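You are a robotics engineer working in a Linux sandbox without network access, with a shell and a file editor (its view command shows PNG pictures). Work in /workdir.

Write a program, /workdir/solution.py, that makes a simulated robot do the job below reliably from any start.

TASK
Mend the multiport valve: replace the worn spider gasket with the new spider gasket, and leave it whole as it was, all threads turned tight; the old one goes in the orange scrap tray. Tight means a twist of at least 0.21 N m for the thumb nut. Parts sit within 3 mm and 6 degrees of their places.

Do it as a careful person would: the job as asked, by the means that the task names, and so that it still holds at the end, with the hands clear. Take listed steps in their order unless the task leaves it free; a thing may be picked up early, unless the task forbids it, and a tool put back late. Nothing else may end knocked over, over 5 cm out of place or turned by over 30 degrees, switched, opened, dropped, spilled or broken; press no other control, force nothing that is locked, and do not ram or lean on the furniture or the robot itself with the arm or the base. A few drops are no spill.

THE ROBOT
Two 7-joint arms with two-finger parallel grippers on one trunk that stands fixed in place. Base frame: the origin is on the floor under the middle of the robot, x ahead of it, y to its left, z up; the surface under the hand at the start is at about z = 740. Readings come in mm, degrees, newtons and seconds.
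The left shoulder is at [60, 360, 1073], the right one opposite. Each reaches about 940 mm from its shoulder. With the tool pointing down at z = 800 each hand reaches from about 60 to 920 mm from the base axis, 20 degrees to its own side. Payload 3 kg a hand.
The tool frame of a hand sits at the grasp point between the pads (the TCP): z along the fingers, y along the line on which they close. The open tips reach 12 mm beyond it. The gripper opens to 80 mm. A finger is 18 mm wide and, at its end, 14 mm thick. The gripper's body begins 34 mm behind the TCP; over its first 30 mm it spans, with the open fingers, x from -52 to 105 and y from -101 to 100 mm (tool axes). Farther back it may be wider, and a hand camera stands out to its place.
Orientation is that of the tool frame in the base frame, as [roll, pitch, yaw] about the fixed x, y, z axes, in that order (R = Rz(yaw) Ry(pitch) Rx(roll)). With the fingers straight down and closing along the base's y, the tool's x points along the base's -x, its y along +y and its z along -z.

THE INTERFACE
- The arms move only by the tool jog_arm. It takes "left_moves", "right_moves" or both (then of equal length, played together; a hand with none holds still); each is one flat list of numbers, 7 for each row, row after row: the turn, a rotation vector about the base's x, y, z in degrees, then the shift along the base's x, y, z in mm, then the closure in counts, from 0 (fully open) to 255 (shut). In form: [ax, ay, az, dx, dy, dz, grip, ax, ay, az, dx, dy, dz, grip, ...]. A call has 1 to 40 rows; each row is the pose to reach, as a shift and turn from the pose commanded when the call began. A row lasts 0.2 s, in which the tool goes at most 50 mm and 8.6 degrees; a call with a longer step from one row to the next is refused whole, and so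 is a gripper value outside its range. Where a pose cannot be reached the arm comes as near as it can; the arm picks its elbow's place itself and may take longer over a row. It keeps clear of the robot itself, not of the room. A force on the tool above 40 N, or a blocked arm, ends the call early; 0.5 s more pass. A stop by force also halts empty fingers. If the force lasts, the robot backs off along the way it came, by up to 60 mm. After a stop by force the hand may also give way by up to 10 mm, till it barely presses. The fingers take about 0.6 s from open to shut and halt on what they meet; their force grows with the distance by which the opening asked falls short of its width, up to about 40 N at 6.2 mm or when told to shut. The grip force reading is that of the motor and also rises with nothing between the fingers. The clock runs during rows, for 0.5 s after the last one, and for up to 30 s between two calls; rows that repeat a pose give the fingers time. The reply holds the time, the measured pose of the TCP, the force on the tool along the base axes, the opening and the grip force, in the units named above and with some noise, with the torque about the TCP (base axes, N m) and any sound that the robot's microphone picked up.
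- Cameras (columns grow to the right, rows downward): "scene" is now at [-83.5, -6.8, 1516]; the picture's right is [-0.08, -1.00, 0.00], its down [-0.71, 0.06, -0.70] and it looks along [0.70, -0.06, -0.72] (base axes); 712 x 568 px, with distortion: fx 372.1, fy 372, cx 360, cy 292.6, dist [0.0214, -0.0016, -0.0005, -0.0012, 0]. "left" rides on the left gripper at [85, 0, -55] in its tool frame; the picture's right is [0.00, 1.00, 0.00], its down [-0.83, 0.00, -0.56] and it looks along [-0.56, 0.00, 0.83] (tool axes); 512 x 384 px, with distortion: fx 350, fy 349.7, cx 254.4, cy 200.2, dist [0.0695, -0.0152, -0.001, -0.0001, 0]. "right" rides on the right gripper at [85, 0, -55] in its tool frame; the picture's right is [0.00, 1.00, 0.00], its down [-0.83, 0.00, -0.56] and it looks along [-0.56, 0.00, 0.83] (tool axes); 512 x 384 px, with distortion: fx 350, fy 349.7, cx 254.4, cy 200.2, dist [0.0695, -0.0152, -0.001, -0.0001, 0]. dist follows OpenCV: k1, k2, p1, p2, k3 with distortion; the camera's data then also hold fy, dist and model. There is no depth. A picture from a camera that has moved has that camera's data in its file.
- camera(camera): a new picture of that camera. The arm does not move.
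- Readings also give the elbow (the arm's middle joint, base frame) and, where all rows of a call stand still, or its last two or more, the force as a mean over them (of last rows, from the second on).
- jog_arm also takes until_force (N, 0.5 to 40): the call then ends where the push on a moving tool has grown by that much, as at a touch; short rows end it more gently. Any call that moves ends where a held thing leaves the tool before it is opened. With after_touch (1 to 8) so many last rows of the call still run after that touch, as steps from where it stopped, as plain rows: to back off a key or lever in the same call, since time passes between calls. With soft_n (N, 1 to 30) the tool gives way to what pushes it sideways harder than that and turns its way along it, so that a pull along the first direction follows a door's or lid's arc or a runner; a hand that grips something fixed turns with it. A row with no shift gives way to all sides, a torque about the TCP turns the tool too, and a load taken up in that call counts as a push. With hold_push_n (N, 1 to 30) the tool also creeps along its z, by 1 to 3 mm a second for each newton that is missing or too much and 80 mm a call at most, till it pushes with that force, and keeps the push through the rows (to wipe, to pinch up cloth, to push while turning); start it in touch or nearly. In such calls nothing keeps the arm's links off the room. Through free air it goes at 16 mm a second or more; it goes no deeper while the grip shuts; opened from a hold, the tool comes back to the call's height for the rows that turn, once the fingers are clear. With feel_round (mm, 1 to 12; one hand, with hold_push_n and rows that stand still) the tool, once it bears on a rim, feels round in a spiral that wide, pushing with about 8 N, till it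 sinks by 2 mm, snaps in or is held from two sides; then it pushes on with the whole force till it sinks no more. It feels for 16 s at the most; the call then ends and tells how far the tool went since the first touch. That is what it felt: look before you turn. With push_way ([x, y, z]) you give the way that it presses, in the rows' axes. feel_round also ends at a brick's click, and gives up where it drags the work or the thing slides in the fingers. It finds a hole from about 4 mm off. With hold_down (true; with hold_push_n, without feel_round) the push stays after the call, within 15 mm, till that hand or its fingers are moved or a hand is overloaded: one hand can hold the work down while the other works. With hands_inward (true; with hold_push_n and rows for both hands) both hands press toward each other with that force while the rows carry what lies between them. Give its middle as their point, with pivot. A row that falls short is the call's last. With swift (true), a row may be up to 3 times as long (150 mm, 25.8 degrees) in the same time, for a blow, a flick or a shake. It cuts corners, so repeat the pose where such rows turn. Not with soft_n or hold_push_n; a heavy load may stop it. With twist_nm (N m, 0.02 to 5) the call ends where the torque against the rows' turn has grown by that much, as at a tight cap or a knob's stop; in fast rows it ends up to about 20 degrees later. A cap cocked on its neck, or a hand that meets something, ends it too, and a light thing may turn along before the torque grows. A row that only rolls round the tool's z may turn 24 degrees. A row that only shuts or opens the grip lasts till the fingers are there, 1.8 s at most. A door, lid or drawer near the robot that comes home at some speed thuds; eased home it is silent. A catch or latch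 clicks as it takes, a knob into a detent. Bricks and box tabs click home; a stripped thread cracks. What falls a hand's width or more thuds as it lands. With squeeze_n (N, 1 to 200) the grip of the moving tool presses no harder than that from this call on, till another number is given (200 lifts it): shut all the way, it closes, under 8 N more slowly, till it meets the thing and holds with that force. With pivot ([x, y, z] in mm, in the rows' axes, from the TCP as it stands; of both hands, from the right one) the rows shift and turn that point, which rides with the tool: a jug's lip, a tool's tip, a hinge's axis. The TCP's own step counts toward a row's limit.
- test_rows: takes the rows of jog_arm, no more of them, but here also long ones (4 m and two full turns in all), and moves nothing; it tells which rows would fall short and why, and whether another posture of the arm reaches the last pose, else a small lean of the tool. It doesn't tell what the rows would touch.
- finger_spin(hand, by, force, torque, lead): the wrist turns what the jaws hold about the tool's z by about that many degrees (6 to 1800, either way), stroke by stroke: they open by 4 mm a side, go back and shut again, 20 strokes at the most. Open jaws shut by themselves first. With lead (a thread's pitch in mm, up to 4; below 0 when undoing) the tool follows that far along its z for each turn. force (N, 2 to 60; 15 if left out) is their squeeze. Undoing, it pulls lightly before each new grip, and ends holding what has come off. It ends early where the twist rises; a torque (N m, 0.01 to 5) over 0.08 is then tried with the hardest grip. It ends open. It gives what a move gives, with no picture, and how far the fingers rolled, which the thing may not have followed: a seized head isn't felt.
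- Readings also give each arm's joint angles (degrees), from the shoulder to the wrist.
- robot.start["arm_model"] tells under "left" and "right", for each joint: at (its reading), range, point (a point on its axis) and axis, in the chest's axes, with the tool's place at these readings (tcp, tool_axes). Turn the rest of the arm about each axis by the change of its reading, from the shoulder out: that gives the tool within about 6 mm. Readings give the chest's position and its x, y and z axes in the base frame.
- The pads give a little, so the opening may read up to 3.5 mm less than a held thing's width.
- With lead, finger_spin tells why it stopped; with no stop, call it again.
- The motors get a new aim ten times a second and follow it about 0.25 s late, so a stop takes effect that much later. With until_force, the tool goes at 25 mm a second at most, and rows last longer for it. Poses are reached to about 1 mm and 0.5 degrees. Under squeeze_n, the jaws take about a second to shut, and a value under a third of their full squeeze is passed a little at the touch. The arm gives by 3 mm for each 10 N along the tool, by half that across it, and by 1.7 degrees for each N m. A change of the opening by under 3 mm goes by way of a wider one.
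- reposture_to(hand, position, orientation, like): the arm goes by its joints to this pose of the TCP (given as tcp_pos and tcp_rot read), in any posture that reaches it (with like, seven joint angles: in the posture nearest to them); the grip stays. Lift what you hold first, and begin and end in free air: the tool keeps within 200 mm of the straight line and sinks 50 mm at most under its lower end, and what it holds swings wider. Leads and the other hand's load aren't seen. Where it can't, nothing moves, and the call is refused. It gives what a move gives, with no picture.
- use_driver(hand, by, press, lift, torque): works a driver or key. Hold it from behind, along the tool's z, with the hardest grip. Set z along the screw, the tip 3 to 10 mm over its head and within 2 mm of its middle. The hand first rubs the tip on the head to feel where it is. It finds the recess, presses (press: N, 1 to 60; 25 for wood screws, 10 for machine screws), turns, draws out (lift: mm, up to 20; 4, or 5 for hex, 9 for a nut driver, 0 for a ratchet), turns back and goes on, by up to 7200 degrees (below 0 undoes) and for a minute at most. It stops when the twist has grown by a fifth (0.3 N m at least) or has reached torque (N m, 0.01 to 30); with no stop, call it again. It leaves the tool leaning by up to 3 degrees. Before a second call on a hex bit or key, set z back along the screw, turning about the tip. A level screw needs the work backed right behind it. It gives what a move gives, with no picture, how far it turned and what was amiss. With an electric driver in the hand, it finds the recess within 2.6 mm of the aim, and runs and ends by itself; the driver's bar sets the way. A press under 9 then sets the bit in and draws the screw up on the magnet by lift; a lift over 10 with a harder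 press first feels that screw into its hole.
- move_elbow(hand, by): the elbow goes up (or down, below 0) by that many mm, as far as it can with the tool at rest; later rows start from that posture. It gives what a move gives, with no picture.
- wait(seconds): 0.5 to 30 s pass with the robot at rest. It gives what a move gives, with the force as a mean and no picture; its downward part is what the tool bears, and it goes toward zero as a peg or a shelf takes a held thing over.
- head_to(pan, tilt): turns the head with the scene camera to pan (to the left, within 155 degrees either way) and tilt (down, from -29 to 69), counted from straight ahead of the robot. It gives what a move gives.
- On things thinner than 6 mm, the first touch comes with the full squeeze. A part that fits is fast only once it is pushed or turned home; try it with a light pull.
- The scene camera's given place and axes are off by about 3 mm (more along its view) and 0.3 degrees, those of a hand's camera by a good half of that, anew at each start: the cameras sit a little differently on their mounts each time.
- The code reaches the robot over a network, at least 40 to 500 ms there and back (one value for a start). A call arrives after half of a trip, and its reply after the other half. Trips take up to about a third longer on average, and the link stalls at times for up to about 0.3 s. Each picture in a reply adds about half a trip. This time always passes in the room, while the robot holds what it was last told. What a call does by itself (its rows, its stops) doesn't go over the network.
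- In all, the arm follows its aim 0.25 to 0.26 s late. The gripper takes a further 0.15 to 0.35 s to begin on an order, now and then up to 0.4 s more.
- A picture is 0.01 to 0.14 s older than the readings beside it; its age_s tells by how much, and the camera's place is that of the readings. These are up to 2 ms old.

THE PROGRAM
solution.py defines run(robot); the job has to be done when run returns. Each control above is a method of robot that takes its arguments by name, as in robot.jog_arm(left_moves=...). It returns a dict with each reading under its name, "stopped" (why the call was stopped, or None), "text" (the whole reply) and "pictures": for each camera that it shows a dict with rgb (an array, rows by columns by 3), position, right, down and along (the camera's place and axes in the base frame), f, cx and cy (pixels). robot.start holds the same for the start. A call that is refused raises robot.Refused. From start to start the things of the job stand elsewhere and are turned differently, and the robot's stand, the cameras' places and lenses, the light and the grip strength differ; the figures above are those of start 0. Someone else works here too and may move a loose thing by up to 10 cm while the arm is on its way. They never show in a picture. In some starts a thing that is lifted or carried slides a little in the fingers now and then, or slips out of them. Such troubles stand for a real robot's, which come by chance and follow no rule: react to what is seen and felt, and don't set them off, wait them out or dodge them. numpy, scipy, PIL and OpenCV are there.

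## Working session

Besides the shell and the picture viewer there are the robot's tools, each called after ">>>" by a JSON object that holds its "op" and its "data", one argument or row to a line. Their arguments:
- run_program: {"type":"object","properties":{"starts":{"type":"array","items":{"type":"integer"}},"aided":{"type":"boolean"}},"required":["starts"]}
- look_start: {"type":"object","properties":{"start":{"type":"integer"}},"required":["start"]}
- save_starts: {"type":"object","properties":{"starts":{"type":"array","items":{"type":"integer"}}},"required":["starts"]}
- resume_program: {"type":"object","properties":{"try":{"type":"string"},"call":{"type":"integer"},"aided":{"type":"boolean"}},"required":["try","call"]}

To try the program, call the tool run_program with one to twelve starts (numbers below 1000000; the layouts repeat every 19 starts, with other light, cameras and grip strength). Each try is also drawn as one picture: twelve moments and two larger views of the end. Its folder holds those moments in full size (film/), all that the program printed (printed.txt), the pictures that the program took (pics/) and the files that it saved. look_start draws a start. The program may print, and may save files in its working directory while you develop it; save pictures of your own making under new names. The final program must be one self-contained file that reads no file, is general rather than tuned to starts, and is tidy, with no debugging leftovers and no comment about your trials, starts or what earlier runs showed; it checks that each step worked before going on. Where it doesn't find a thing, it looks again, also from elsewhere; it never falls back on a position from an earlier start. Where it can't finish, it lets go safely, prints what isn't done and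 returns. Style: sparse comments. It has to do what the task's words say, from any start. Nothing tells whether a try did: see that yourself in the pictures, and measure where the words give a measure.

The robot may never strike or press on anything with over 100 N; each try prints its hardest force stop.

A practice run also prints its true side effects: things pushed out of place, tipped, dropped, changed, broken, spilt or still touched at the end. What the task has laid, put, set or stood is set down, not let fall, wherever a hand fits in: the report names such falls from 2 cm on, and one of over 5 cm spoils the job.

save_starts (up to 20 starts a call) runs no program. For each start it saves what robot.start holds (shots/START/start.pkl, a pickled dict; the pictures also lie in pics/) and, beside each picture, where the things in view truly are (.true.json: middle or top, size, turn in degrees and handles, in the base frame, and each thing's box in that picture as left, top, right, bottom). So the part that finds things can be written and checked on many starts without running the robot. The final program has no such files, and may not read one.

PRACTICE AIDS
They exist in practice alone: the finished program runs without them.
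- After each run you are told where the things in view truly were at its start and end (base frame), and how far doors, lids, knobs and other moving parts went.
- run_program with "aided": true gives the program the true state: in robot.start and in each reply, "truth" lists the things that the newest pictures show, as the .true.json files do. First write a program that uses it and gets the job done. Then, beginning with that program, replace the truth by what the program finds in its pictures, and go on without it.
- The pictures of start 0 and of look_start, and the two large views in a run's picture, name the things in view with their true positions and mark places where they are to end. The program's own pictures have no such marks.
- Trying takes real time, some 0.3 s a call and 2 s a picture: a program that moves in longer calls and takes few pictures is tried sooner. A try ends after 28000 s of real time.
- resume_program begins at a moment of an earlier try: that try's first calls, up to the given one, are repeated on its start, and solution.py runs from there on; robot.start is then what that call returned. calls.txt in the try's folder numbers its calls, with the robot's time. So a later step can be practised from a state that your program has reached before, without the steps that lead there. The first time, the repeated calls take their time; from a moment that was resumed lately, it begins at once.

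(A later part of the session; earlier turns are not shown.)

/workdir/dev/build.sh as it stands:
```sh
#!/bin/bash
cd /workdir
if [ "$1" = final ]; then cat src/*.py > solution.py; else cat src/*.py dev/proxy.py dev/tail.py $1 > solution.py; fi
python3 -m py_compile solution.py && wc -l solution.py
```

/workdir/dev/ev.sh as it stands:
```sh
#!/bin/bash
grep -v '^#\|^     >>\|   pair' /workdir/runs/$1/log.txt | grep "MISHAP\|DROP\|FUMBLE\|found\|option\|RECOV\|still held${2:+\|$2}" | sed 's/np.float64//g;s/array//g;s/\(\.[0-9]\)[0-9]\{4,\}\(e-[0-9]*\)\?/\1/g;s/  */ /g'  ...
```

```bash
cd /workdir; dev/build.sh final; cp -r src old/src_030; for r in 501 504; do echo ==== $r; dev/ev.sh 030_start$r 'PRINT\|sightings' | tail -30; done
```

```text
1475 solution.py
==== 501
-- sightings [ 692. -551. 745.] t2 q1.00; [ 692. -551. 745.] t2 q1.00; [ 692. -551. 745.] t3 q1.00; [ 705. -491. 745.] t5 q0.22; [ 647. -592. 743.] t5 q0.21;
-- found new gasket [ 691.37 -550.52 739.65] yaw -65.8 tilt 0.5 axis [-0.01 -0. 1. ] | est-true [ 0.34 -0.53 -0.85] dyaw 0.2 true [691.0, -550.0, 744.0] yaw 78.0 tilt 0
** FUMBLE new gasket row 0 of 4 at [ 663.13 -534.29 768.44] {'until_force': 15}
!! MISHAP in take the new gasket has slipped out
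PRINT Trouble: the new gasket has slipped out.
-- sightings [ 692. -550. 745.] t1 q1.00; [ 692. -550. 745.] t2 q1.00; [ 692. -550. 745.] t1 q1.00; [ 647. -591. 743.] t5 q0.22; [ 717. -606. 743.] t7 q0.21;
-- found new gasket [ 691.64 -549.62 739.65] yaw 149.9 tilt 0.5 axis [-0.01 -0. 1. ] | est-true [ 0.62 -0.62 -0.85] dyaw -0.1 true [691.0, -549.0, 744.0] yaw 78.0 tilt 0
-- sightings [731. 40. 804.] t1 q0.76; [736. 42. 865.] t8 q0.52; [736. 42. 865.] t8 q0.52; [733. 42. 804.] t20 q0.48; [737. 40. 859.] t26 q0.43;
-- found new gasket [730.31 39.87 798.62] yaw -0.3 tilt 0.7 axis [-0.01 -0. 1. ] | est-true [ 1.27 -0.14 -1.88] dyaw -0.3 true [729.0, 40.0, 804.0] yaw 144.0 tilt 0
** FUMBLE cover row 16 of 25 at [716.17 86.93 953. ] {}
!! MISHAP in seat the cover has slipped out
PRINT Trouble: the cover has slipped out.
-- sightings [725. 34. 773.] t1 q0.59; [725. 34. 773.] t1 q0.59; [728. 32. 773.] t1 q0.58; [722. 33. 807.] t24 q0.44; [730. 31. 801.] t19 q0.41;
-- sightings [706. 34. 758.] t7 q0.26; [708. 31. 779.] t2 q0.25; [964. -37. 806.] t16 q0.22; [940. -57. 772.] t38 q0.21; [963. -31. 814.] t11 q0.21;
-- sightings [740. 30. 800.] t10 q0.26; [739. 36. 786.] t10 q0.25; [729. 33. 825.] t16 q0.24; [717. 31. 856.] t21 q0.22; [639. 26. 808.] t12 q0.21;
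-- sightings [750. 320. 807.] t16 q0.19; [768. 221. 765.] t5 q0.17; [842. 190. 786.] t4 q0.15; [843. 191. 802.] t5 q0.14; [747. 243. 836.] t12 q0.14;
-- sightings [683. 342. 790.] t10 q0.44; [683. 342. 790.] t10 q0.43; [685. 343. 784.] t8 q0.42; [683. 343. 753.] t8 q0.36; [680. 341. 794.] t18 q0.36;
-- sightings [738. 50. 773.] t1 q0.60; [735. 54. 773.] t1 q0.57; [750. 59. 749.] t8 q0.41; [736. 53. 794.] t17 q0.37; [728. 47. 784.] t6 q0.37;
-- sightings [719. 55. 772.] t1 q0.50; [718. 55. 772.] t1 q0.47; [715. 52. 772.] t1 q0.45; [716. 51. 773.] t0 q0.45; [715. 52. 773.] t1 q0.44;
-- sightings [718. 37. 773.] t1 q0.65; [718. 42. 773.] t1 q0.63; [731. 47. 807.] t9 q0.37; [726. 48. 806.] t15 q0.35; [726. 31. 806.] t14 q0.33;
-- sightings [719. 50. 782.] t8 q0.37; [718. 45. 803.] t11 q0.35; [720. 58. 772.] t2 q0.35; [730. 37. 833.] t4 q0.33; [719. 44. 823.] t15 q0.31;
-- sightings [689. 348. 806.] t22 q0.46; [742. 443. 763.] t25 q0.39; [690. 345. 771.] t18 q0.36; [687. 344. 739.] t18 q0.33; [685. 351. 805.] t16 q0.32;
-- sightings [716. 41. 774.] t33 q0.63; [719. 39. 773.] t1 q0.63; [719. 44. 773.] t1 q0.61; [718. 39. 787.] t7 q0.35; [726. 31. 806.] t14 q0.34;
-- sightings [717. 51. 775.] t11 q0.35; [731. 36. 834.] t4 q0.33; [720. 58. 771.] t4 q0.32; [721. 53. 810.] t14 q0.31; [722. 51. 814.] t12 q0.31;
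-- sightings [688. 347. 802.] t16 q0.52; [687. 344. 738.] t18 q0.40; [690. 345. 770.] t18 q0.39; [758. 441. 773.] t27 q0.31; [685. 348. 755.] t11 q0.31;
-- sightings [717. 41. 773.] t1 q0.62; [714. 39. 773.] t1 q0.60; [716. 36. 772.] t1 q0.55; [726. 31. 802.] t8 q0.43; [725. 31. 804.] t13 q0.39;
-- sightings [687. 343. 738.] t16 q0.39; [690. 346. 770.] t18 q0.38; [758. 441. 774.] t26 q0.33; [690. 351. 784.] t25 q0.33; [685. 352. 805.] t16 q0.33;
-- sightings [719. 57. 772.] t1 q0.39; [718. 44. 809.] t11 q0.34; [731. 37. 833.] t6 q0.33; [731. 41. 827.] t8 q0.33; [721. 50. 772.] t11 q0.32;
!! MISHAP in find the cover is not found
PRINT Stopped: the cover is not found. Not done: put on the cover, put on the thumb nut 3, put on the thumb nut 2, put on the thumb nut 1, put on the handle.
==== 504
** still held
** FUMBLE new gasket row 15 of 19 at [ 654.78 -128.82 809.87] {'until_force': 5}
** still held
-- sightings [ 680. -110. 804.] t0 q0.93; [ 680. -111. 800.] t23 q0.57; [ 686. -109. 865.] t6 q0.48; [ 687. -111. 858.] t25 q0.45; [ 686. -109. 867.] t6 q0.44;
-- found new gasket [ 680.46 -110.11 800.48] yaw 0.4 tilt 0.3 axis [-0. -0. 1.] | est-true [ 0.45 -0.13 -0.02] dyaw 0.4 true [680.0, -110.0, 804.0] yaw 72.0 tilt 0
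!! MISHAP in reach_for the cover is no longer where it was
PRINT Trouble: the cover is no longer where it was.
-- sightings [ 596. -388. 751.] t1 q0.99; [ 596. -388. 750.] t1 q0.98; [ 596. -388. 750.] t1 q0.98; [ 596. -388. 751.] t1 q0.98; [ 596. -388. 751.] t1 q0.98;
-- found cover [ 598.69 -387.45 740.48] yaw -0.1 tilt 0.2 axis [ 0. -0. 1.] | est-true [-0.22 0.5 0.92] dyaw -0.1 true [615.0, -388.0, 763.0] yaw 0.0 tilt 0
** FUMBLE cover row 19 of 28 at [ 666.31 -158.27 953. ] {}
!! MISHAP in seat the cover has slipped out
PRINT Trouble: the cover has slipped out.
-- sightings [ 677. -105. 773.] t1 q0.59; [ 677. -106. 774.] t2 q0.59; [ 680. -103. 773.] t1 q0.58; [ 674. -103. 808.] t24 q0.41; [ 682. -101. 803.] t18 q0.38;
-- sightings [ 658. -104. 756.] t9 q0.27; [ 664. -105. 774.] t4 q0.25; [ 661. -104. 782.] t4 q0.25; [ 949. -126. 819.] t62 q0.22; [ 977. -141. 749.] t15 q0.18;
-- sightings [ 690. -100. 801.] t8 q0.23; [ 677. -103. 831.] t15 q0.22; [ 664. -107. 869.] t4 q0.20; [ 584. -142. 840.] t15 q0.20; [ 694. -112. 773.] t20 q0.18;
-- sightings [ 668. -123. 775.] t1 q0.47; [ 668. -122. 775.] t1 q0.43; [ 672. -125. 775.] t1 q0.42; [ 668. -122. 775.] t1 q0.42; [ 668. -123. 775.] t1 q0.42;
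-- sightings [ 688. -125. 774.] t0 q0.60; [ 688. -125. 774.] t0 q0.60; [ 688. -125. 774.] t0 q0.57; [ 702. -130. 758.] t6 q0.41; [ 688. -124. 793.] t16 q0.35;
-- sightings [ 680. -408. 767.] t13 q0.45; [ 683. -414. 778.] t3 q0.39; [ 675. -405. 773.] t14 q0.37; [ 683. -410. 800.] t8 q0.33; [ 676. -397. 867.] t20 q0.29;
-- sightings [ 680. -409. 785.] t9 q0.54; [ 674. -412. 758.] t13 q0.35; [ 675. -425. 763.] t21 q0.32; [ 792. -286. 832.] t37 q0.16; [ 788. -278. 854.] t33 q0.14;
-- sightings [ 669. -109. 774.] t31 q0.65; [ 668. -109. 774.] t30 q0.64; [ 671. -107. 773.] t1 q0.63; [ 671. -107. 772.] t1 q0.63; [ 673. -114. 799.] t14 q0.35;
-- sightings [708. 299. 774.] t27 q0.34; [709. 298. 779.] t27 q0.33; [696. 294. 759.] t24 q0.31; [690. 277. 774.] t26 q0.28; [690. 297. 774.] t27 q0.27;
-- sightings [1017. -191. 753.] t12 q0.28; [ 984. -287. 804.] t40 q0.24; [ 990. -296. 776.] t22 q0.23; [1024. -273. 758.] t17 q0.21; [ 960. -265. 865.] t36 q0.21;
-- sightings [ 668. -109. 774.] t34 q0.66; [ 670. -107. 773.] t1 q0.63; [ 670. -107. 773.] t1 q0.63; [ 667. -110. 773.] t1 q0.60; [ 667. -108. 773.] t1 q0.55;
-- sightings [697. 296. 765.] t25 q0.34; [708. 298. 776.] t26 q0.33; [709. 301. 790.] t27 q0.32; [690. 297. 773.] t27 q0.28; [691. 276. 779.] t27 q0.27;
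-- sightings [1017. -190. 752.] t13 q0.28; [ 983. -287. 807.] t38 q0.24; [ 989. -296. 773.] t21 q0.23; [ 996. -302. 765.] t12 q0.21; [ 993. -282. 796.] t9 q0.20;
-- sightings [ 669. -110. 773.] t29 q0.63; [ 669. -110. 773.] t30 q0.62; [ 671. -108. 772.] t1 q0.61; [ 671. -108. 769.] t28 q0.61; [ 671. -108. 772.] t1 q0.61;
-- sightings [708. 298. 779.] t28 q0.33; [689. 277. 776.] t27 q0.27; [701. 297. 757.] t8 q0.22; [704. 299. 793.] t21 q0.19; [697. 272. 750.] t85 q0.18;
-- sightings [1017. -192. 752.] t9 q0.28; [ 983. -287. 806.] t37 q0.24; [ 976. -275. 839.] t40 q0.20; [1014. -182. 762.] t6 q0.20; [ 992. -262. 830.] t3 q0.19;
!! MISHAP in find the cover is not found
PRINT Stopped: the cover is not found. Not done: put on the cover, put on the thumb nut 3, put on the thumb nut 2, put on the thumb nut 1, put on the handle.
```

View /workdir/runs/030_start501/film.png

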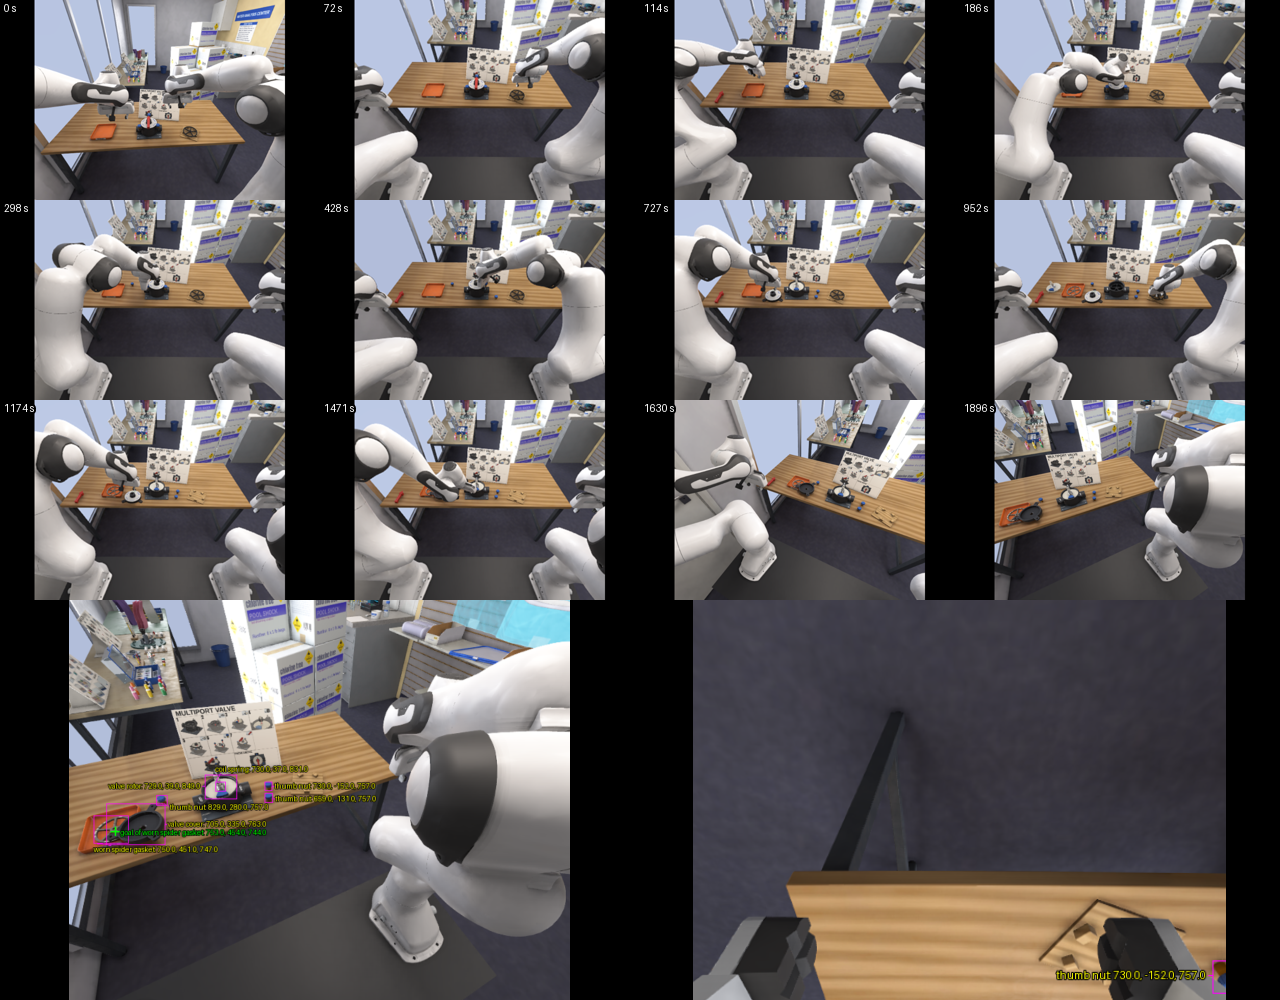

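View /workdir/runs/030_start504/film.png

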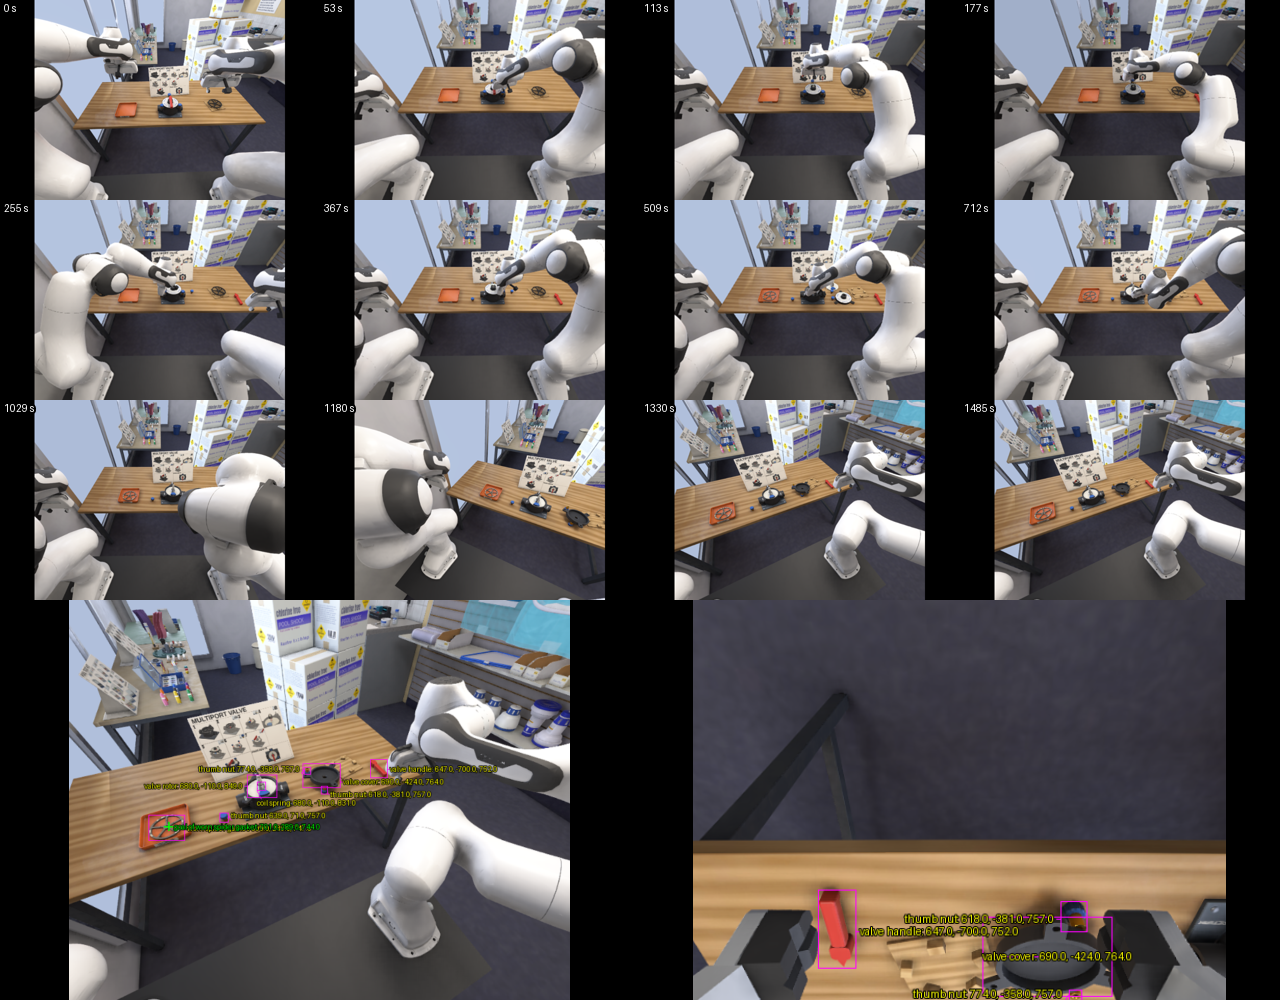

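```bash
cd /workdir; for r in 503; do echo ==== $r; dev/ev.sh 030_start$r 'PRINT\|lies_at rotor\|vacancy' | head -70; done
```

```text
==== 503
-- vacancy handle [629.53 120.15 740.4 ] yaw 90.0 tilt 0.0
-- vacancy thumb nut 1 [ 699.53 -289.85 740.4 ] yaw 120.0 tilt 0.0
-- vacancy thumb nut 2 [709.53 70.15 740.4 ] yaw -120.0 tilt 0.0
** FUMBLE thumb nut 2 row 2 of 29 at [689.87 7.37 893. ] {}
!! MISHAP in set_down the thumb nut 2 has slipped out
PRINT Trouble: the thumb nut 2 has slipped out.
-- found thumb nut 2 [685.14 29.19 749.88] yaw -93.6 tilt 71.9 axis [0.01 0.95 0.31] | est-true [-1.63 0.35 2.17] dyaw 13.4 true [687.0, 45.0, 753.0] yaw -47.0 tilt 74
-- option left (-30, (([685.47, 52. , 757.34]), (-93.6), (26.9)), (49, (-45.0)))
-- option left (23, (([709.53, 540.15, 764.4 ]), (-149.9), (-45.0)), False)
-- found thumb nut 2 [712.75 540.82 740.03] yaw -164.9 tilt 1.0 axis [-0.02 0.01 1. ] | est-true [ 0.47 -0.08 0.02] dyaw 0.1 true [712.0, 541.0, 757.0] yaw -75.0 tilt 0
-- vacancy thumb nut 2 [709.53 70.15 740.4 ] yaw -120.0 tilt 0.0
** FUMBLE thumb nut 2 row 20 of 25 at [709.53 70.15 789.4 ] {}
!! MISHAP in set_down the thumb nut 2 has slipped out
PRINT Trouble: the thumb nut 2 has slipped out.
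-- found thumb nut 2 [709.59 67.11 740.01] yaw -134.9 tilt 1.3 axis [-0.01 0.02 1. ] | est-true [0.47 0.48 0.01] dyaw -4.9 true [709.0, 67.0, 757.0] yaw 140.0 tilt 0
-- vacancy thumb nut 2 [709.53 70.15 740.4 ] yaw -120.0 tilt 0.0
-- vacancy thumb nut 3 [ 659.53 -359.85 740.4 ] yaw -0.0 tilt 0.0
-- vacancy cover [ 699.53 -589.85 740.4 ] yaw -0.0 tilt 0.0
-- vacancy rotor [ 739.53 -729.85 740.4 ] yaw -0.0 tilt 0.0
** FUMBLE rotor row 16 of 37 at [ 733.53 -357.85 878. ] {}
!! MISHAP in set_down the rotor has slipped out
PRINT Trouble: the rotor has slipped out.
-- found rotor [ 731.73 -344.24 771.29] yaw 0.9 tilt 2.7 axis [ 0.03 -0.04 1. ] | est-true [-0.99 1.27 1.24] dyaw 0.9 true [734.0, -347.0, 812.0] yaw 0.0 tilt 4
-- lies_at rotor False [ -1.62 -234.39 -36.11] yaw -0.0 tilt 2.7 q 0.21 | est-true [-0.99 1.27 1.24] dyaw 0.9 true [734.0, -347.0, 812.0] yaw 0.0 tilt 4
-- lies_at rotor False [-0. 0. 30.89] yaw -0.0 tilt 2.7 q 0.21 | est-true [-0.99 1.27 1.24] dyaw 0.9 true [734.0, -347.0, 812.0] yaw 0.0 tilt 4
-- option right (10, (([ 733.83, -346.69, 840.21]), (-29.0), (-2.5)), (42, (7.0)))
-- option right None
-- found rotor [ 731.42 -345.05 771.25] yaw 0.6 tilt 3.0 axis [ 0.03 -0.04 1. ] | est-true [-1.19 1.24 1.19] dyaw 0.6 true [734.0, -348.0, 812.0] yaw 0.0 tilt 4
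-- lies_at rotor False [ -0.52 -235.2 -36.15] yaw 0.0 tilt 3.0 q 0.2 | est-true [-1.19 1.24 1.19] dyaw 0.6 true [734.0, -348.0, 812.0] yaw 0.0 tilt 4
-- lies_at rotor False [ 0. -0. 30.85] yaw 0.0 tilt 3.0 q 0.2 | est-true [-1.19 1.24 1.19] dyaw 0.6 true [734.0, -348.0, 812.0] yaw 0.0 tilt 4
-- option right (7, (([ 733.7 , -347.86, 840.15]), (-29.4), (-2.8)), (42, (7.0)))
-- option right None
-- found rotor [ 730.83 -345.32 771.4 ] yaw 0.1 tilt 3.7 axis [ 0.04 -0.05 1. ] | est-true [-0.48 0.59 1.31] dyaw 0.1 true [733.0, -348.0, 812.0] yaw 0.0 tilt 4
-- lies_at rotor False [ 1.06 -235.47 -36. ] yaw -0.0 tilt 3.7 q 0.2 | est-true [-0.48 0.59 1.31] dyaw 0.1 true [733.0, -348.0, 812.0] yaw 0.0 tilt 4
-- lies_at rotor False [ 0. 0. 31.] yaw -0.0 tilt 3.7 q 0.2 | est-true [-0.48 0.59 1.31] dyaw 0.1 true [733.0, -348.0, 812.0] yaw 0.0 tilt 4
-- option right (10, (([ 733.6 , -348.75, 840.26]), (-29.9), (-3.4)), (42, (7.0)))
-- option right None
-- found rotor [ 730.19 -346.92 771.1 ] yaw 1.1 tilt 2.7 axis [ 0.03 -0.04 1. ] | est-true [-0.48 0.57 1.05] dyaw 1.1 true [732.0, -349.0, 812.0] yaw 0.0 tilt 4
-- lies_at rotor False [ -3.86 -237.04 -36.3 ] yaw -0.0 tilt 2.7 q 0.2 | est-true [-0.48 0.57 1.05] dyaw 1.1 true [732.0, -349.0, 812.0] yaw 0.0 tilt 4
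-- lies_at rotor False [-0. 0. 30.7] yaw -0.0 tilt 2.7 q 0.2 | est-true [-0.48 0.57 1.05] dyaw 1.1 true [732.0, -349.0, 812.0] yaw 0.0 tilt 4
-- option right (6, (([ 732.38, -349.4 , 840.02]), (1.0), (-1.7)), (42, (7.0)))
-- option right None
-- found rotor [ 729.47 -346.11 771.6 ] yaw 0.9 tilt 3.2 axis [ 0.04 -0.04 1. ] | est-true [-0.93 1.14 1.53] dyaw -0.1 true [732.0, -349.0, 812.0] yaw 1.0 tilt 4
-- lies_at rotor False [ -3.91 -236.22 -35.8 ] yaw -0.0 tilt 3.2 q 0.21 | est-true [-0.93 1.14 1.53] dyaw -0.1 true [732.0, -349.0, 812.0] yaw 1.0 tilt 4
-- lies_at rotor False [-0. -0. 31.2] yaw -0.0 tilt 3.2 q 0.21 | est-true [-0.93 1.14 1.53] dyaw -0.1 true [732.0, -349.0, 812.0] yaw 1.0 tilt 4
-- option right (6, (([ 732.1 , -348.99, 840.49]), (-29.0), (-3.0)), (42, (7.0)))
-- option right None
!! MISHAP in rescue the rotor cannot be stood up
PRINT Trouble: the rotor cannot be stood up.
-- found rotor [ 729.55 -346.36 771.22] yaw 0.6 tilt 3.5 axis [ 0.04 -0.05 1. ] | est-true [-0.86 0.66 1.14] dyaw -0.4 true [732.0, -349.0, 812.0] yaw 1.0 tilt 4
-- lies_at rotor False [ -2.47 -236.5 -36.18] yaw 0.0 tilt 3.5 q 0.21 | est-true [-0.86 0.66 1.14] dyaw -0.4 true [732.0, -349.0, 812.0] yaw 1.0 tilt 4
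-- lies_at rotor False [ 0. 0. 30.82] yaw 0.0 tilt 3.5 q 0.21 | est-true [-0.86 0.66 1.14] dyaw -0.4 true [732.0, -349.0, 812.0] yaw 1.0 tilt 4
-- option right (4, (([ 732.16, -349.62, 840.09]), (-59.3), (-3.4)), (42, (7.0)))
-- option right None
-- found rotor [ 729.66 -346.36 771.53] yaw 0.7 tilt 3.3 axis [ 0.03 -0.05 1. ] | est-true [-0.91 0.64 1.46] dyaw -0.3 true [732.0, -349.0, 812.0] yaw 1.0 tilt 4
-- lies_at rotor False [ -2.63 -236.5 -35.86] yaw 0.0 tilt 3.3 q 0.2 | est-true [-0.91 0.64 1.46] dyaw -0.3 true [732.0, -349.0, 812.0] yaw 1.0 tilt 4
-- lies_at rotor False [-0. 0. 31.14] yaw 0.0 tilt 3.3 q 0.2 | est-true [-0.91 0.64 1.46] dyaw -0.3 true [732.0, -349.0, 812.0] yaw 1.0 tilt 4
-- option right (8, (([ 732.01, -349.64, 840.42]), (0.6), (-1.9)), (42, (7.0)))
-- option right None
** FUMBLE rotor row 19 of 61 at [ 732.01 -349.64 827.13] {'until_force': 3.5}
** still held
-- found rotor [ 729.24 -346.51 771.86] yaw 0.7 tilt 3.4 axis [ 0.04 -0.04 1. ] | est-true [-1.13 0.64 1.79] dyaw -0.3 true [732.0, -349.0, 812.0] yaw 1.0 tilt 4
-- lies_at rotor False [ -3.12 -236.64 -35.54] yaw 0.0 tilt 3.4 q 0.21 | est-true [-1.13 0.64 1.79] dyaw -0.3 true [732.0, -349.0, 812.0] yaw 1.0 tilt 4
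-- lies_at rotor False [ 0. 0. 31.46] yaw 0.0 tilt 3.4 q 0.21 | est-true [-1.13 0.64 1.79] dyaw -0.3 true [732.0, -349.0, 812.0] yaw 1.0 tilt 4
-- option right (7, (([ 731.92, -349.54, 840.74]), (-59.2), (5.6)), (42, (9.0)))
-- option right None
-- found rotor [ 728.98 -347.13 771.51] yaw 0.7 tilt 3.3 axis [ 0.04 -0.04 1. ] | est-true [-1.33 1.16 1.44] dyaw 0.7 true [732.0, -350.0, 812.0] yaw 0.0 tilt 4
-- lies_at rotor False [ -3.5 -237.25 -35.89] yaw 0.0 tilt 3.3 q 0.22 | est-true [-1.33 1.16 1.44] dyaw 0.7 true [732.0, -350.0, 812.0] yaw 0.0 tilt 4
-- lies_at rotor False [ 0. 0. 31.11] yaw 0.0 tilt 3.3 q 0.22 | est-true [-1.33 1.16 1.44] dyaw 0.7 true [732.0, -350.0, 812.0] yaw 0.0 tilt 4
-- option right (8, (([ 731.76, -349.94, 840.4 ]), (-29.2), (-3.1)), (42, (7.0)))
```

View /workdir/runs/030_start503/film.png

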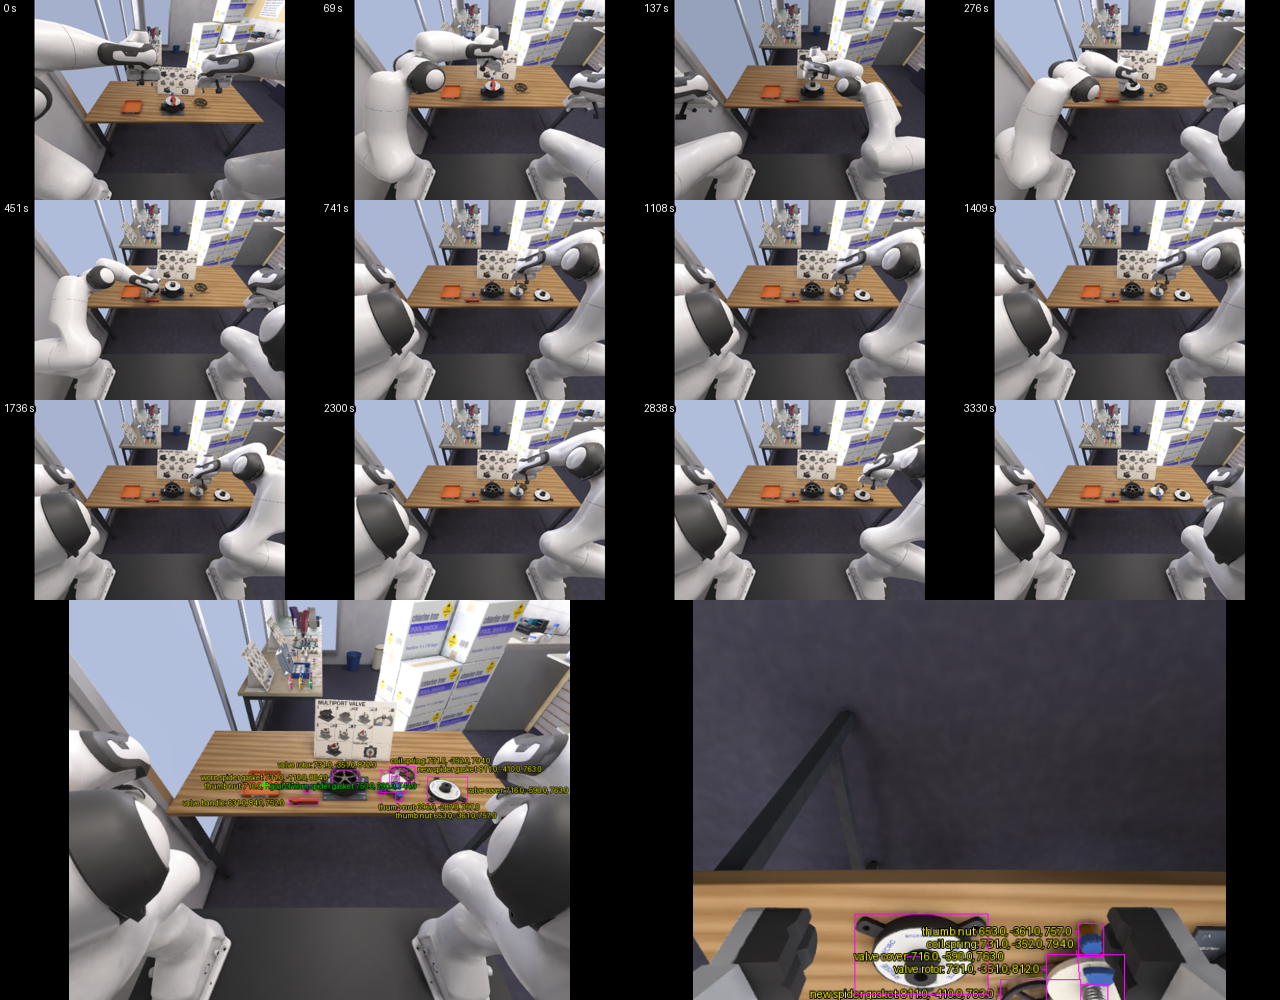

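```bash
cd /workdir; for r in 506 507; do echo ==== $r; dev/ev.sh 030_start$r 'PRINT\|vacancy' | grep -v MISHAP | head -75; done; cat dev/w25.py dev/off.py
```

```text
==== 506
-- vacancy handle [ 660.51 -410.29 740.29] yaw 90.0 tilt 0.0
** FUMBLE handle row 11 of 32 at [ 726.09 -217.8 868. ] {}
PRINT Trouble: the handle has slipped out.
-- found handle [ 684.17 -130.79 737.84] yaw 89.0 tilt 17.0 axis [-0.29 -0.02 0.96] | est-true [ 1.23 -0.96 -3.41] dyaw 88.0 true [679.0, -166.0, 752.0] yaw 1.0 tilt 90
-- option right (-19, (([ 679.09, -200.99, 753.31]), (88.9), (1.2)), (53, (7.0)))
-- option right (27, (([ 727.5 , -552.35, 757.66]), (-15.0), (7.0)), False)
** FUMBLE handle row 1 of 30 at [ 679.09 -200.99 885.46] {}
PRINT Trouble: the handle has slipped out.
-- found handle [ 649.34 -155.44 739.46] yaw 152.8 tilt 7.0 axis [0.1 0.07 0.99] | est-true [ 1.42 -1.21 -2.67] dyaw -179.2 true [681.0, -170.0, 752.0] yaw -28.0 tilt 180
-- option right (-18, (([ 650.79, -154.43, 755.36]), (-27.1), (23.8)), (53, (27.0)))
-- option right (9, (([ 742.33, -529.12, 756.28]), (-59.9), (27.0)), False)
-- found handle [ 742.29 -529.17 738.6 ] yaw 121.2 tilt 3.8 axis [ 0.05 -0.04 1. ] | est-true [ 2.48 -1.44 -3.72] dyaw -179.8 true [759.0, -559.0, 752.0] yaw -59.0 tilt 180
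-- vacancy handle [ 680.51 -430.29 740.29] yaw 90.0 tilt 0.0
-- vacancy thumb nut 1 [ 680.51 -220.29 740.29] yaw -180.0 tilt 0.0
PRINT Trouble: the thumb nut 1 has not come down where it should.
-- option right (11, (([ 760.76, -661.45, 763.79]), (119.9), (-29.9)), False)
-- found thumb nut 1 [ 762.58 -661.58 739.67] yaw 96.4 tilt 1.1 axis [0. 0.02 1. ] | est-true [ 0.61 -0.25 -0.34] dyaw -1.6 true [762.0, -661.0, 757.0] yaw -52.0 tilt 0
-- vacancy thumb nut 1 [690.51 89.71 740.29] yaw -30.0 tilt 0.0
PRINT Trouble: the fingers have landed on something at the thumb nut 1.
-- found thumb nut 1 [ 761.99 -661.3 740.3 ] yaw -51.0 tilt 1.0 axis [-0. 0.02 1. ] | est-true [-0.03 -0.01 0.3 ] dyaw 1.0 true [762.0, -661.0, 757.0] yaw -52.0 tilt 0
-- vacancy thumb nut 1 [690.51 89.71 740.29] yaw -30.0 tilt 0.0
PRINT Trouble: the fingers have landed on something at the thumb nut 1.
-- found thumb nut 1 [ 762.25 -660.92 740.12] yaw -51.3 tilt 0.8 axis [-0.01 0.01 1. ] | est-true [0.13 0.29 0.12] dyaw 0.7 true [762.0, -661.0, 757.0] yaw -52.0 tilt 0
-- option right (7, (([ 762.09, -660.63, 764.12]), (-21.2), (9.6)), (49, (9.0)))
-- option right (31, (([ 750.51, -640.29, 764.29]), (30.0), (9.0)), False)
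-- found thumb nut 1 [ 750.36 -639.96 740.94] yaw -15.4 tilt 1.1 axis [-0.02 0.01 1. ] | est-true [0.09 0.24 0.94] dyaw 14.6 true [750.0, -640.0, 757.0] yaw 0.0 tilt 0
-- vacancy thumb nut 1 [690.51 89.71 740.29] yaw -30.0 tilt 0.0
-- vacancy thumb nut 2 [750.51 129.71 740.29] yaw -60.0 tilt 0.0
-- vacancy thumb nut 3 [ 690.51 -600.29 740.29] yaw -30.0 tilt 0.0
** FUMBLE thumb nut 3 row 19 of 32 at [ 697.95 -507.36 813. ] {}
PRINT Trouble: the thumb nut 3 has slipped out.
-- found thumb nut 3 [ 766.18 -433.71 775.23] yaw -153.5 tilt 179.1 axis [ 0. -0.01 -1. ] | est-true [1.2 0.03 1.24] dyaw -9.5 true [765.0, -434.0, 757.0] yaw 216.0 tilt 180
-- option right (-165, (([ 766.21, -434.07, 752.74]), (86.5), (-0.8)), (49, (180.0)))
-- option right (-198, (([ 749.23, -642.51, 757.48]), (-120.0), (27.9)), False)
-- found thumb nut 3 [ 749.82 -652.79 775.76] yaw -169.0 tilt 167.6 axis [-0.21 -0.02 -0.98] | est-true [ 2.2 -0.16 2.15] dyaw 0.0 true [744.0, -653.0, 757.0] yaw 11.0 tilt 180
-- option right (-157, (([ 744.71, -653.31, 753.81]), (-18.3), (6.7)), (49, (-162.0)))
-- option right (-157, (([ 728.09, -674.74, 759.12]), (60.0), (-45.0)), False)
-- found thumb nut 3 [ 731.23 -658.5 770.92] yaw -73.9 tilt 126.8 axis [-0.29 -0.75 -0.6 ] | est-true [ 1.32 -0.19 -0.27] dyaw -0.9 true [725.0, -671.0, 761.0] yaw 77.0 tilt 126
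-- option right (-149, (([ 724.3 , -676.41, 756.53]), (63.8), (1.1)), (49, (-126.0)))
-- option right (-123, (([ 727.05, -676.28, 758.86]), (60.0), (-45.0)), False)
** FUMBLE thumb nut 3 row 14 of 16 at [ 727.05 -676.28 783.86] {}
PRINT Trouble: the thumb nut 3 has slipped out.
-- found thumb nut 3 [ 728.74 -631.51 747.62] yaw -127.6 tilt 70.1 axis [-0.18 -0.92 0.34] | est-true [ 0.71 -0.21 0.39] dyaw -13.6 true [725.0, -647.0, 753.0] yaw 96.0 tilt 75
-- option right (-129, (([ 724.47, -653.67, 755.77]), (-99.5), (1.9)), (49, (72.0)))
-- option right (-43, (([ 752.66, -644.02, 768.44]), (-60.0), (34.0)), False)
-- found thumb nut 3 [ 743.08 -624.58 749.96] yaw -91.6 tilt 75.9 axis [ 0.5 -0.83 0.24] | est-true [0.65 0.33 1.1 ] dyaw 12.4 true [751.0, -639.0, 753.0] yaw 136.0 tilt 75
-- option right (-135, (([ 755.18, -644.47, 755.8 ]), (-60.9), (5.3)), (49, (81.0)))
-- option right (-90, (([ 744.52, -636.83, 758.86]), (150.0), (7.0)), False)
-- found thumb nut 3 [ 767.14 -649.32 748.33] yaw 142.4 tilt 74.3 axis [-0.85 0.46 0.27] | est-true [ 1.73 -0.55 -0.06] dyaw 5.4 true [751.0, -641.0, 753.0] yaw -13.0 tilt 75
-- option right (-25, (([ 746.8 , -638.36, 756.34]), (-28.6), (29.2)), (49, (-45.0)))
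-- option right (30, (([ 729.77, -669.05, 764.7 ]), (120.0), (-45.0)), False)
-- found thumb nut 3 [ 732.04 -670.75 740.13] yaw -105.1 tilt 0.6 axis [-0. 0.01 1. ] | est-true [ 1.01 -0.58 0.13] dyaw -0.1 true [731.0, -670.0, 757.0] yaw 165.0 tilt 0
-- vacancy thumb nut 3 [ 690.51 -600.29 740.29] yaw -30.0 tilt 0.0
-- vacancy cover [ 810.51 -560.29 740.29] yaw 0.0 tilt 0.0
** FUMBLE cover row 9 of 36 at [ 791. -235.3 913. ] {}
PRINT Trouble: the cover has slipped out.
-- found cover [ 798.79 -205.45 788.02] yaw 2.4 tilt 29.0 axis [ 0.44 -0.2 0.87] | est-true [0.54 0.18 0.81] dyaw 0.4 true [823.0, -208.0, 801.0] yaw 2.0 tilt 29
-- option right (-1, (([ 816.98, -213.54, 823.86]), (-24.3), (-2.0)), (70, (27.0)))
-- option right (0, (([ 803.07, -540.97, 781.29]), (-45.0), (27.0)), False)
-- found cover [ 799.27 -543.59 753.42] yaw -14.4 tilt 10.1 axis [ 0.08 -0.16 0.98] | est-true [ 0.51 -0.01 -0.22] dyaw -0.4 true [816.0, -551.0, 775.0] yaw -14.0 tilt 10
-- option right (3, (([ 802.37, -550.07, 793.79]), (15.9), (-1.7)), (70, (7.0)))
-- option right (15, (([ 803.16, -540.29, 781.29]), (30.0), (7.0)), False)
-- found cover [ 798.88 -540.02 753.08] yaw 0.2 tilt 10.2 axis [ 0.1 -0.14 0.98] | est-true [ 0.25 -0.07 0.56] dyaw 0.2 true [817.0, -543.0, 774.0] yaw 0.0 tilt 10
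-- option right (2, (([ 803.18, -545.84, 793.43]), (-29.7), (8.7)), (70, (18.0)))
-- option right (14, (([ 803.16, -540.29, 781.29]), (-30.0), (18.0)), False)
-- found cover [ 802.07 -543.04 752.85] yaw 1.9 tilt 10.3 axis [ 0.1 -0.14 0.98] | est-true [0.44 0.33 0.39] dyaw -0.1 true [820.0, -546.0, 774.0] yaw 2.0 tilt 10
-- option right (1, (([ 806.36, -548.96, 793.19]), (-87.2), (0.4)), (70, (9.0)))
-- option right (11, (([ 783.16, -550.29, 781.29]), (-90.0), (9.0)), False)
-- found cover [ 783.5 -544.37 753.5 ] yaw 1.1 tilt 10.3 axis [ 0.11 -0.14 0.98] | est-true [-0.02 -0.14 0.93] dyaw 0.1 true [802.0, -547.0, 774.0] yaw 1.0 tilt 10
-- option right (4, (([ 788. , -550.13, 793.85]), (31.3), (-1.1)), (70, (7.0)))
-- option right (13, (([ 783.16, -550.29, 781.29]), (30.0), (7.0)), False)
** FUMBLE cover row 18 of 20 at [ 783.16 -550.29 766.29] {'until_force': 3.5}
** still held
PRINT Trouble: the cover cannot be stood up.
-- found cover [ 780.99 -547.51 753.07] yaw 1.2 tilt 10.5 axis [ 0.11 -0.15 0.98] | est-true [ 0.45 -0.37 0.5 ] dyaw 0.2 true [799.0, -550.0, 774.0] yaw 1.0 tilt 11
==== 507
-- vacancy handle [ 679.37 -430.9 740.3 ] yaw 89.9 tilt 0.0
** FUMBLE handle row 8 of 14 at [ 678.69 -430.62 750.8 ] {'until_force': 3.5}
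** still held
-- vacancy thumb nut 1 [719.37 59.1 740.3 ] yaw 149.9 tilt 0.0
** FUMBLE thumb nut 1 row 50 of 55 at [719.37 59.1 789.3 ] {}
PRINT Trouble: the thumb nut 1 has slipped out.
-- found thumb nut 1 [764.96 104.98 748.7 ] yaw 164.7 tilt 73.4 axis [-0.96 0.05 0.29] | est-true [-0.31 -1.25 0.56] dyaw 2.7 true [749.0, 107.0, 753.0] yaw -48.0 tilt 74
-- option right (-27, (([741.99, 106.06, 757.06]), (175.0), (-37.4)), (49, (36.0)))
-- option right (1, (([ 738.46, -301.65, 765.28]), (30.0), (34.0)), False)
** FUMBLE thumb nut 1 row 54 of 63 at [ 735.93 -282.31 808. ] {}
PRINT Trouble: the thumb nut 1 has slipped out.
-- found thumb nut 1 [ 696.98 -359.4 777.05] yaw -165.2 tilt 178.5 axis [ 0.03 0. -1. ] | est-true [-2.56 -0.4 3.06] dyaw -11.2 true [700.0, -359.0, 757.0] yaw -64.0 tilt 180
-- option right (-156, (([ 697.63, -359.4 , 754.56]), (14.8), (10.5)), (49, (-171.0)))
PRINT Trouble: the fingers have missed the thumb nut 1.
-- found thumb nut 1 [ 767.71 -295.08 775.8 ] yaw 0.2 tilt 179.2 axis [ 0.01 0. -1. ] | est-true [-1.05 -1.03 1.8 ] dyaw 4.2 true [769.0, -294.0, 757.0] yaw -64.0 tilt 180
-- option right (-160, (([ 768.05, -295.01, 754.8 ]), (90.2), (9.1)), (49, (-171.0)))
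-- option right (-163, (([ 707.12, -323.22, 760.07]), (45.0), (-45.0)), False)
-- found thumb nut 1 [ 711.77 -309.45 773.96] yaw -122.8 tilt 128.8 axis [-0.48 -0.62 -0.63] | est-true [-1.35 0.08 2.3 ] dyaw -2.8 true [705.0, -320.0, 761.0] yaw 240.0 tilt 126
-- option right (-145, (([ 700.31, -324.22, 758.91]), (57.1), (12.1)), (49, (-117.0)))
-- option right (-126, (([ 736.04, -306.67, 761.98]), (59.9), (-45.0)), False)
-- found thumb nut 1 [ 668.08 -323.88 750.37] yaw -168.6 tilt 72.9 axis [ 0.93 -0.21 0.29] | est-true [-2.06 -0.39 2.38] dyaw 9.4 true [686.0, -327.0, 753.0] yaw 2.0 tilt 75
-- option right (-29, (([ 690.47, -328.83, 757.44]), (166.4), (27.8)), (49, (-45.0)))
-- option right (17, (([ 759.37, -310.9 , 764.3 ]), (90.0), (-45.0)), False)
-- found thumb nut 1 [ 730.98 -312.58 749.54] yaw 103.2 tilt 72.2 axis [0.19 0.93 0.31] | est-true [-1.84 -0.72 1.73] dyaw -0.8 true [736.0, -296.0, 753.0] yaw 254.0 tilt 74
-- option right (-42, (([ 735.48, -290.18, 756.88]), (87.2), (-27.5)), (49, (45.0)))
PRINT Trouble: the fingers have landed on something at the thumb nut 1.
-- found thumb nut 1 [ 730.92 -312.46 749.84] yaw 81.8 tilt 72.3 axis [0.19 0.93 0.3 ] | est-true [-1.89 -0.57 2. ] dyaw 7.8 true [736.0, -296.0, 753.0] yaw 254.0 tilt 74
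-- option right (-42, (([ 720.58, -287.9 , 757.12]), (81.8), (-36.4)), (79, (36.0)))
PRINT Trouble: the right hand has met something on its way.
-- found thumb nut 1 [ 731.28 -312.57 749.46] yaw 75.9 tilt 72.5 axis [0.18 0.94 0.3 ] | est-true [-1.72 -0.63 1.57] dyaw 1.9 true [736.0, -296.0, 753.0] yaw 254.0 tilt 74
-- option right (-41, (([ 735.52, -290.07, 756.67]), (85.0), (-27.7)), (49, (45.0)))
PRINT Trouble: the fingers have landed on something at the thumb nut 1.
-- found thumb nut 1 [ 730.85 -312.47 749.6 ] yaw 75.4 tilt 72.1 axis [0.18 0.93 0.31] | est-true [-2.1 -0.58 1.81] dyaw 1.4 true [736.0, -296.0, 753.0] yaw 254.0 tilt 74
-- option right (-39, (([ 735.15, -290.04, 756.96]), (84.8), (-27.3)), (49, (45.0)))
PRINT Trouble: the fingers have landed on something at the thumb nut 1.
-- found thumb nut 1 [ 730.76 -312.26 749.21] yaw 72.9 tilt 71.9 axis [0.19 0.93 0.31] | est-true [-1.98 -0.43 1.49] dyaw -1.1 true [736.0, -296.0, 753.0] yaw 254.0 tilt 74
-- option right (-38, (([ 735.36, -289.91, 756.66]), (82.3), (-27.0)), (49, (45.0)))
PRINT Trouble: the fingers have landed on something at the thumb nut 1.
PRINT Stopped: the trouble keeps coming back. Not done: take off the thumb nut 1, take off the thumb nut 2, take off the thumb nut 3, take off the cover, take off the rotor, scrap the worn g
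exec(open('/workdir/dev/off.py').read())
def state(run,step): return load(run,[int(l.split()[-1]) for l in open(f'/workdir/runs/{run}/log.txt') if l.startswith(f'== CHECKPOINT {step} ')][0])
def plot(job,extra=[],out='/workdir/dev/m.png'):
    im=np.full((700,1700,3),255,np.uint8); uv=lambda p:(int(850-p[1]),int(1150-p[0]))
    for p in job.places: cv2.circle(im,uv(p),2,(150,220,150),-1)
    for x,y,r,t in job.posts()[1:]: cv2.circle(im,uv((x,y)),int(r),(0,0,0),1)
    for a in (job.left,job.right): cv2.circle(im,uv(a.shoulder),785,(255,0,0),1)
    for p in extra: cv2.circle(im,uv(p),3,(0,0,255),-1)
    cv2.imwrite(out,im)
if __name__=='__main__':
    job=state('028_start316',5); plot(job)
    p=job.rotor
    for arm in (job.right,job.left):
        p.arm=arm; m,p.pose,p.grip=job.best_grip(p); print(arm.side,m,lean_of(p.grip))
        try: print(show(job.vacancy(p)))
        except Mishap as e: print(e)
import sys,pickle,glob,json,time,io
import numpy as np
np.set_printoptions(precision=1,suppress=True,linewidth=200)
for f in sorted(glob.glob('/workdir/src/*.py')): exec(compile(open(f).read(),f,'exec'))
def load(run,call):
    job=Job.__new__(Job); job.robot=None
    class U(pickle.Unpickler):
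        def persistent_load(s,k): return None if k=='robot' else globals()[k[1:]]
    job.__dict__.update(U(open(f'/workdir/runs/{run}/state{call}.pkl','rb')).load()); return job
def show(T): return f'{T[:3,3]} yaw {yaw_of(T):.1f} tilt {tilt_of(T):.1f} axis {T[:3,2].round(2).tolist()}'
def posed(p,axis,yaw=0):
    axis=np.array(axis,float); axis/=np.linalg.norm(axis); v=np.cross(UP,axis); a=np.degrees(np.arccos(axis[2]))
    v=v/np.linalg.norm(v)*a if np.linalg.norm(v)>1e-9 else np.array([a,0,0.])
    return nudge([*p,*v])@pose_at(0,yaw)
def trial(job,part,depth=0):
    for arm in job.nearest(part,part.pose[:3,3]):
        t=time.time(); o=sorted(job.pickups(arm,part),key=lambda o:-o[0])
        print(' '*depth,arm.side,len(o),'pickups',round(time.time()-t,1),'s')
        if o: break
    else: return
    for m,T,j,g in o[:3]: print(' '*depth,'   ',round(m),arm.aim(T),'tip',round(lean_of(g)))
    _,T,_,part.grip=o[0]; arm.p,arm.yaw,arm.lean=arm.aim(raised(T,30)); arm.load=part
    t=time.time(); o=sorted(job.setdowns(arm,part),key=lambda o:-o[0]); print(' '*depth,len(o),'setdowns',round(time.time()-t,1),'s')
    for m,T in o[:2]: print(' '*depth,'   ',round(m),arm.aim(T),show(T@inv(part.grip)))
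    arm.load=None
    if o:
        part.pose=o[0][1]@inv(part.grip)
        return tilt_of(part.pose)
```

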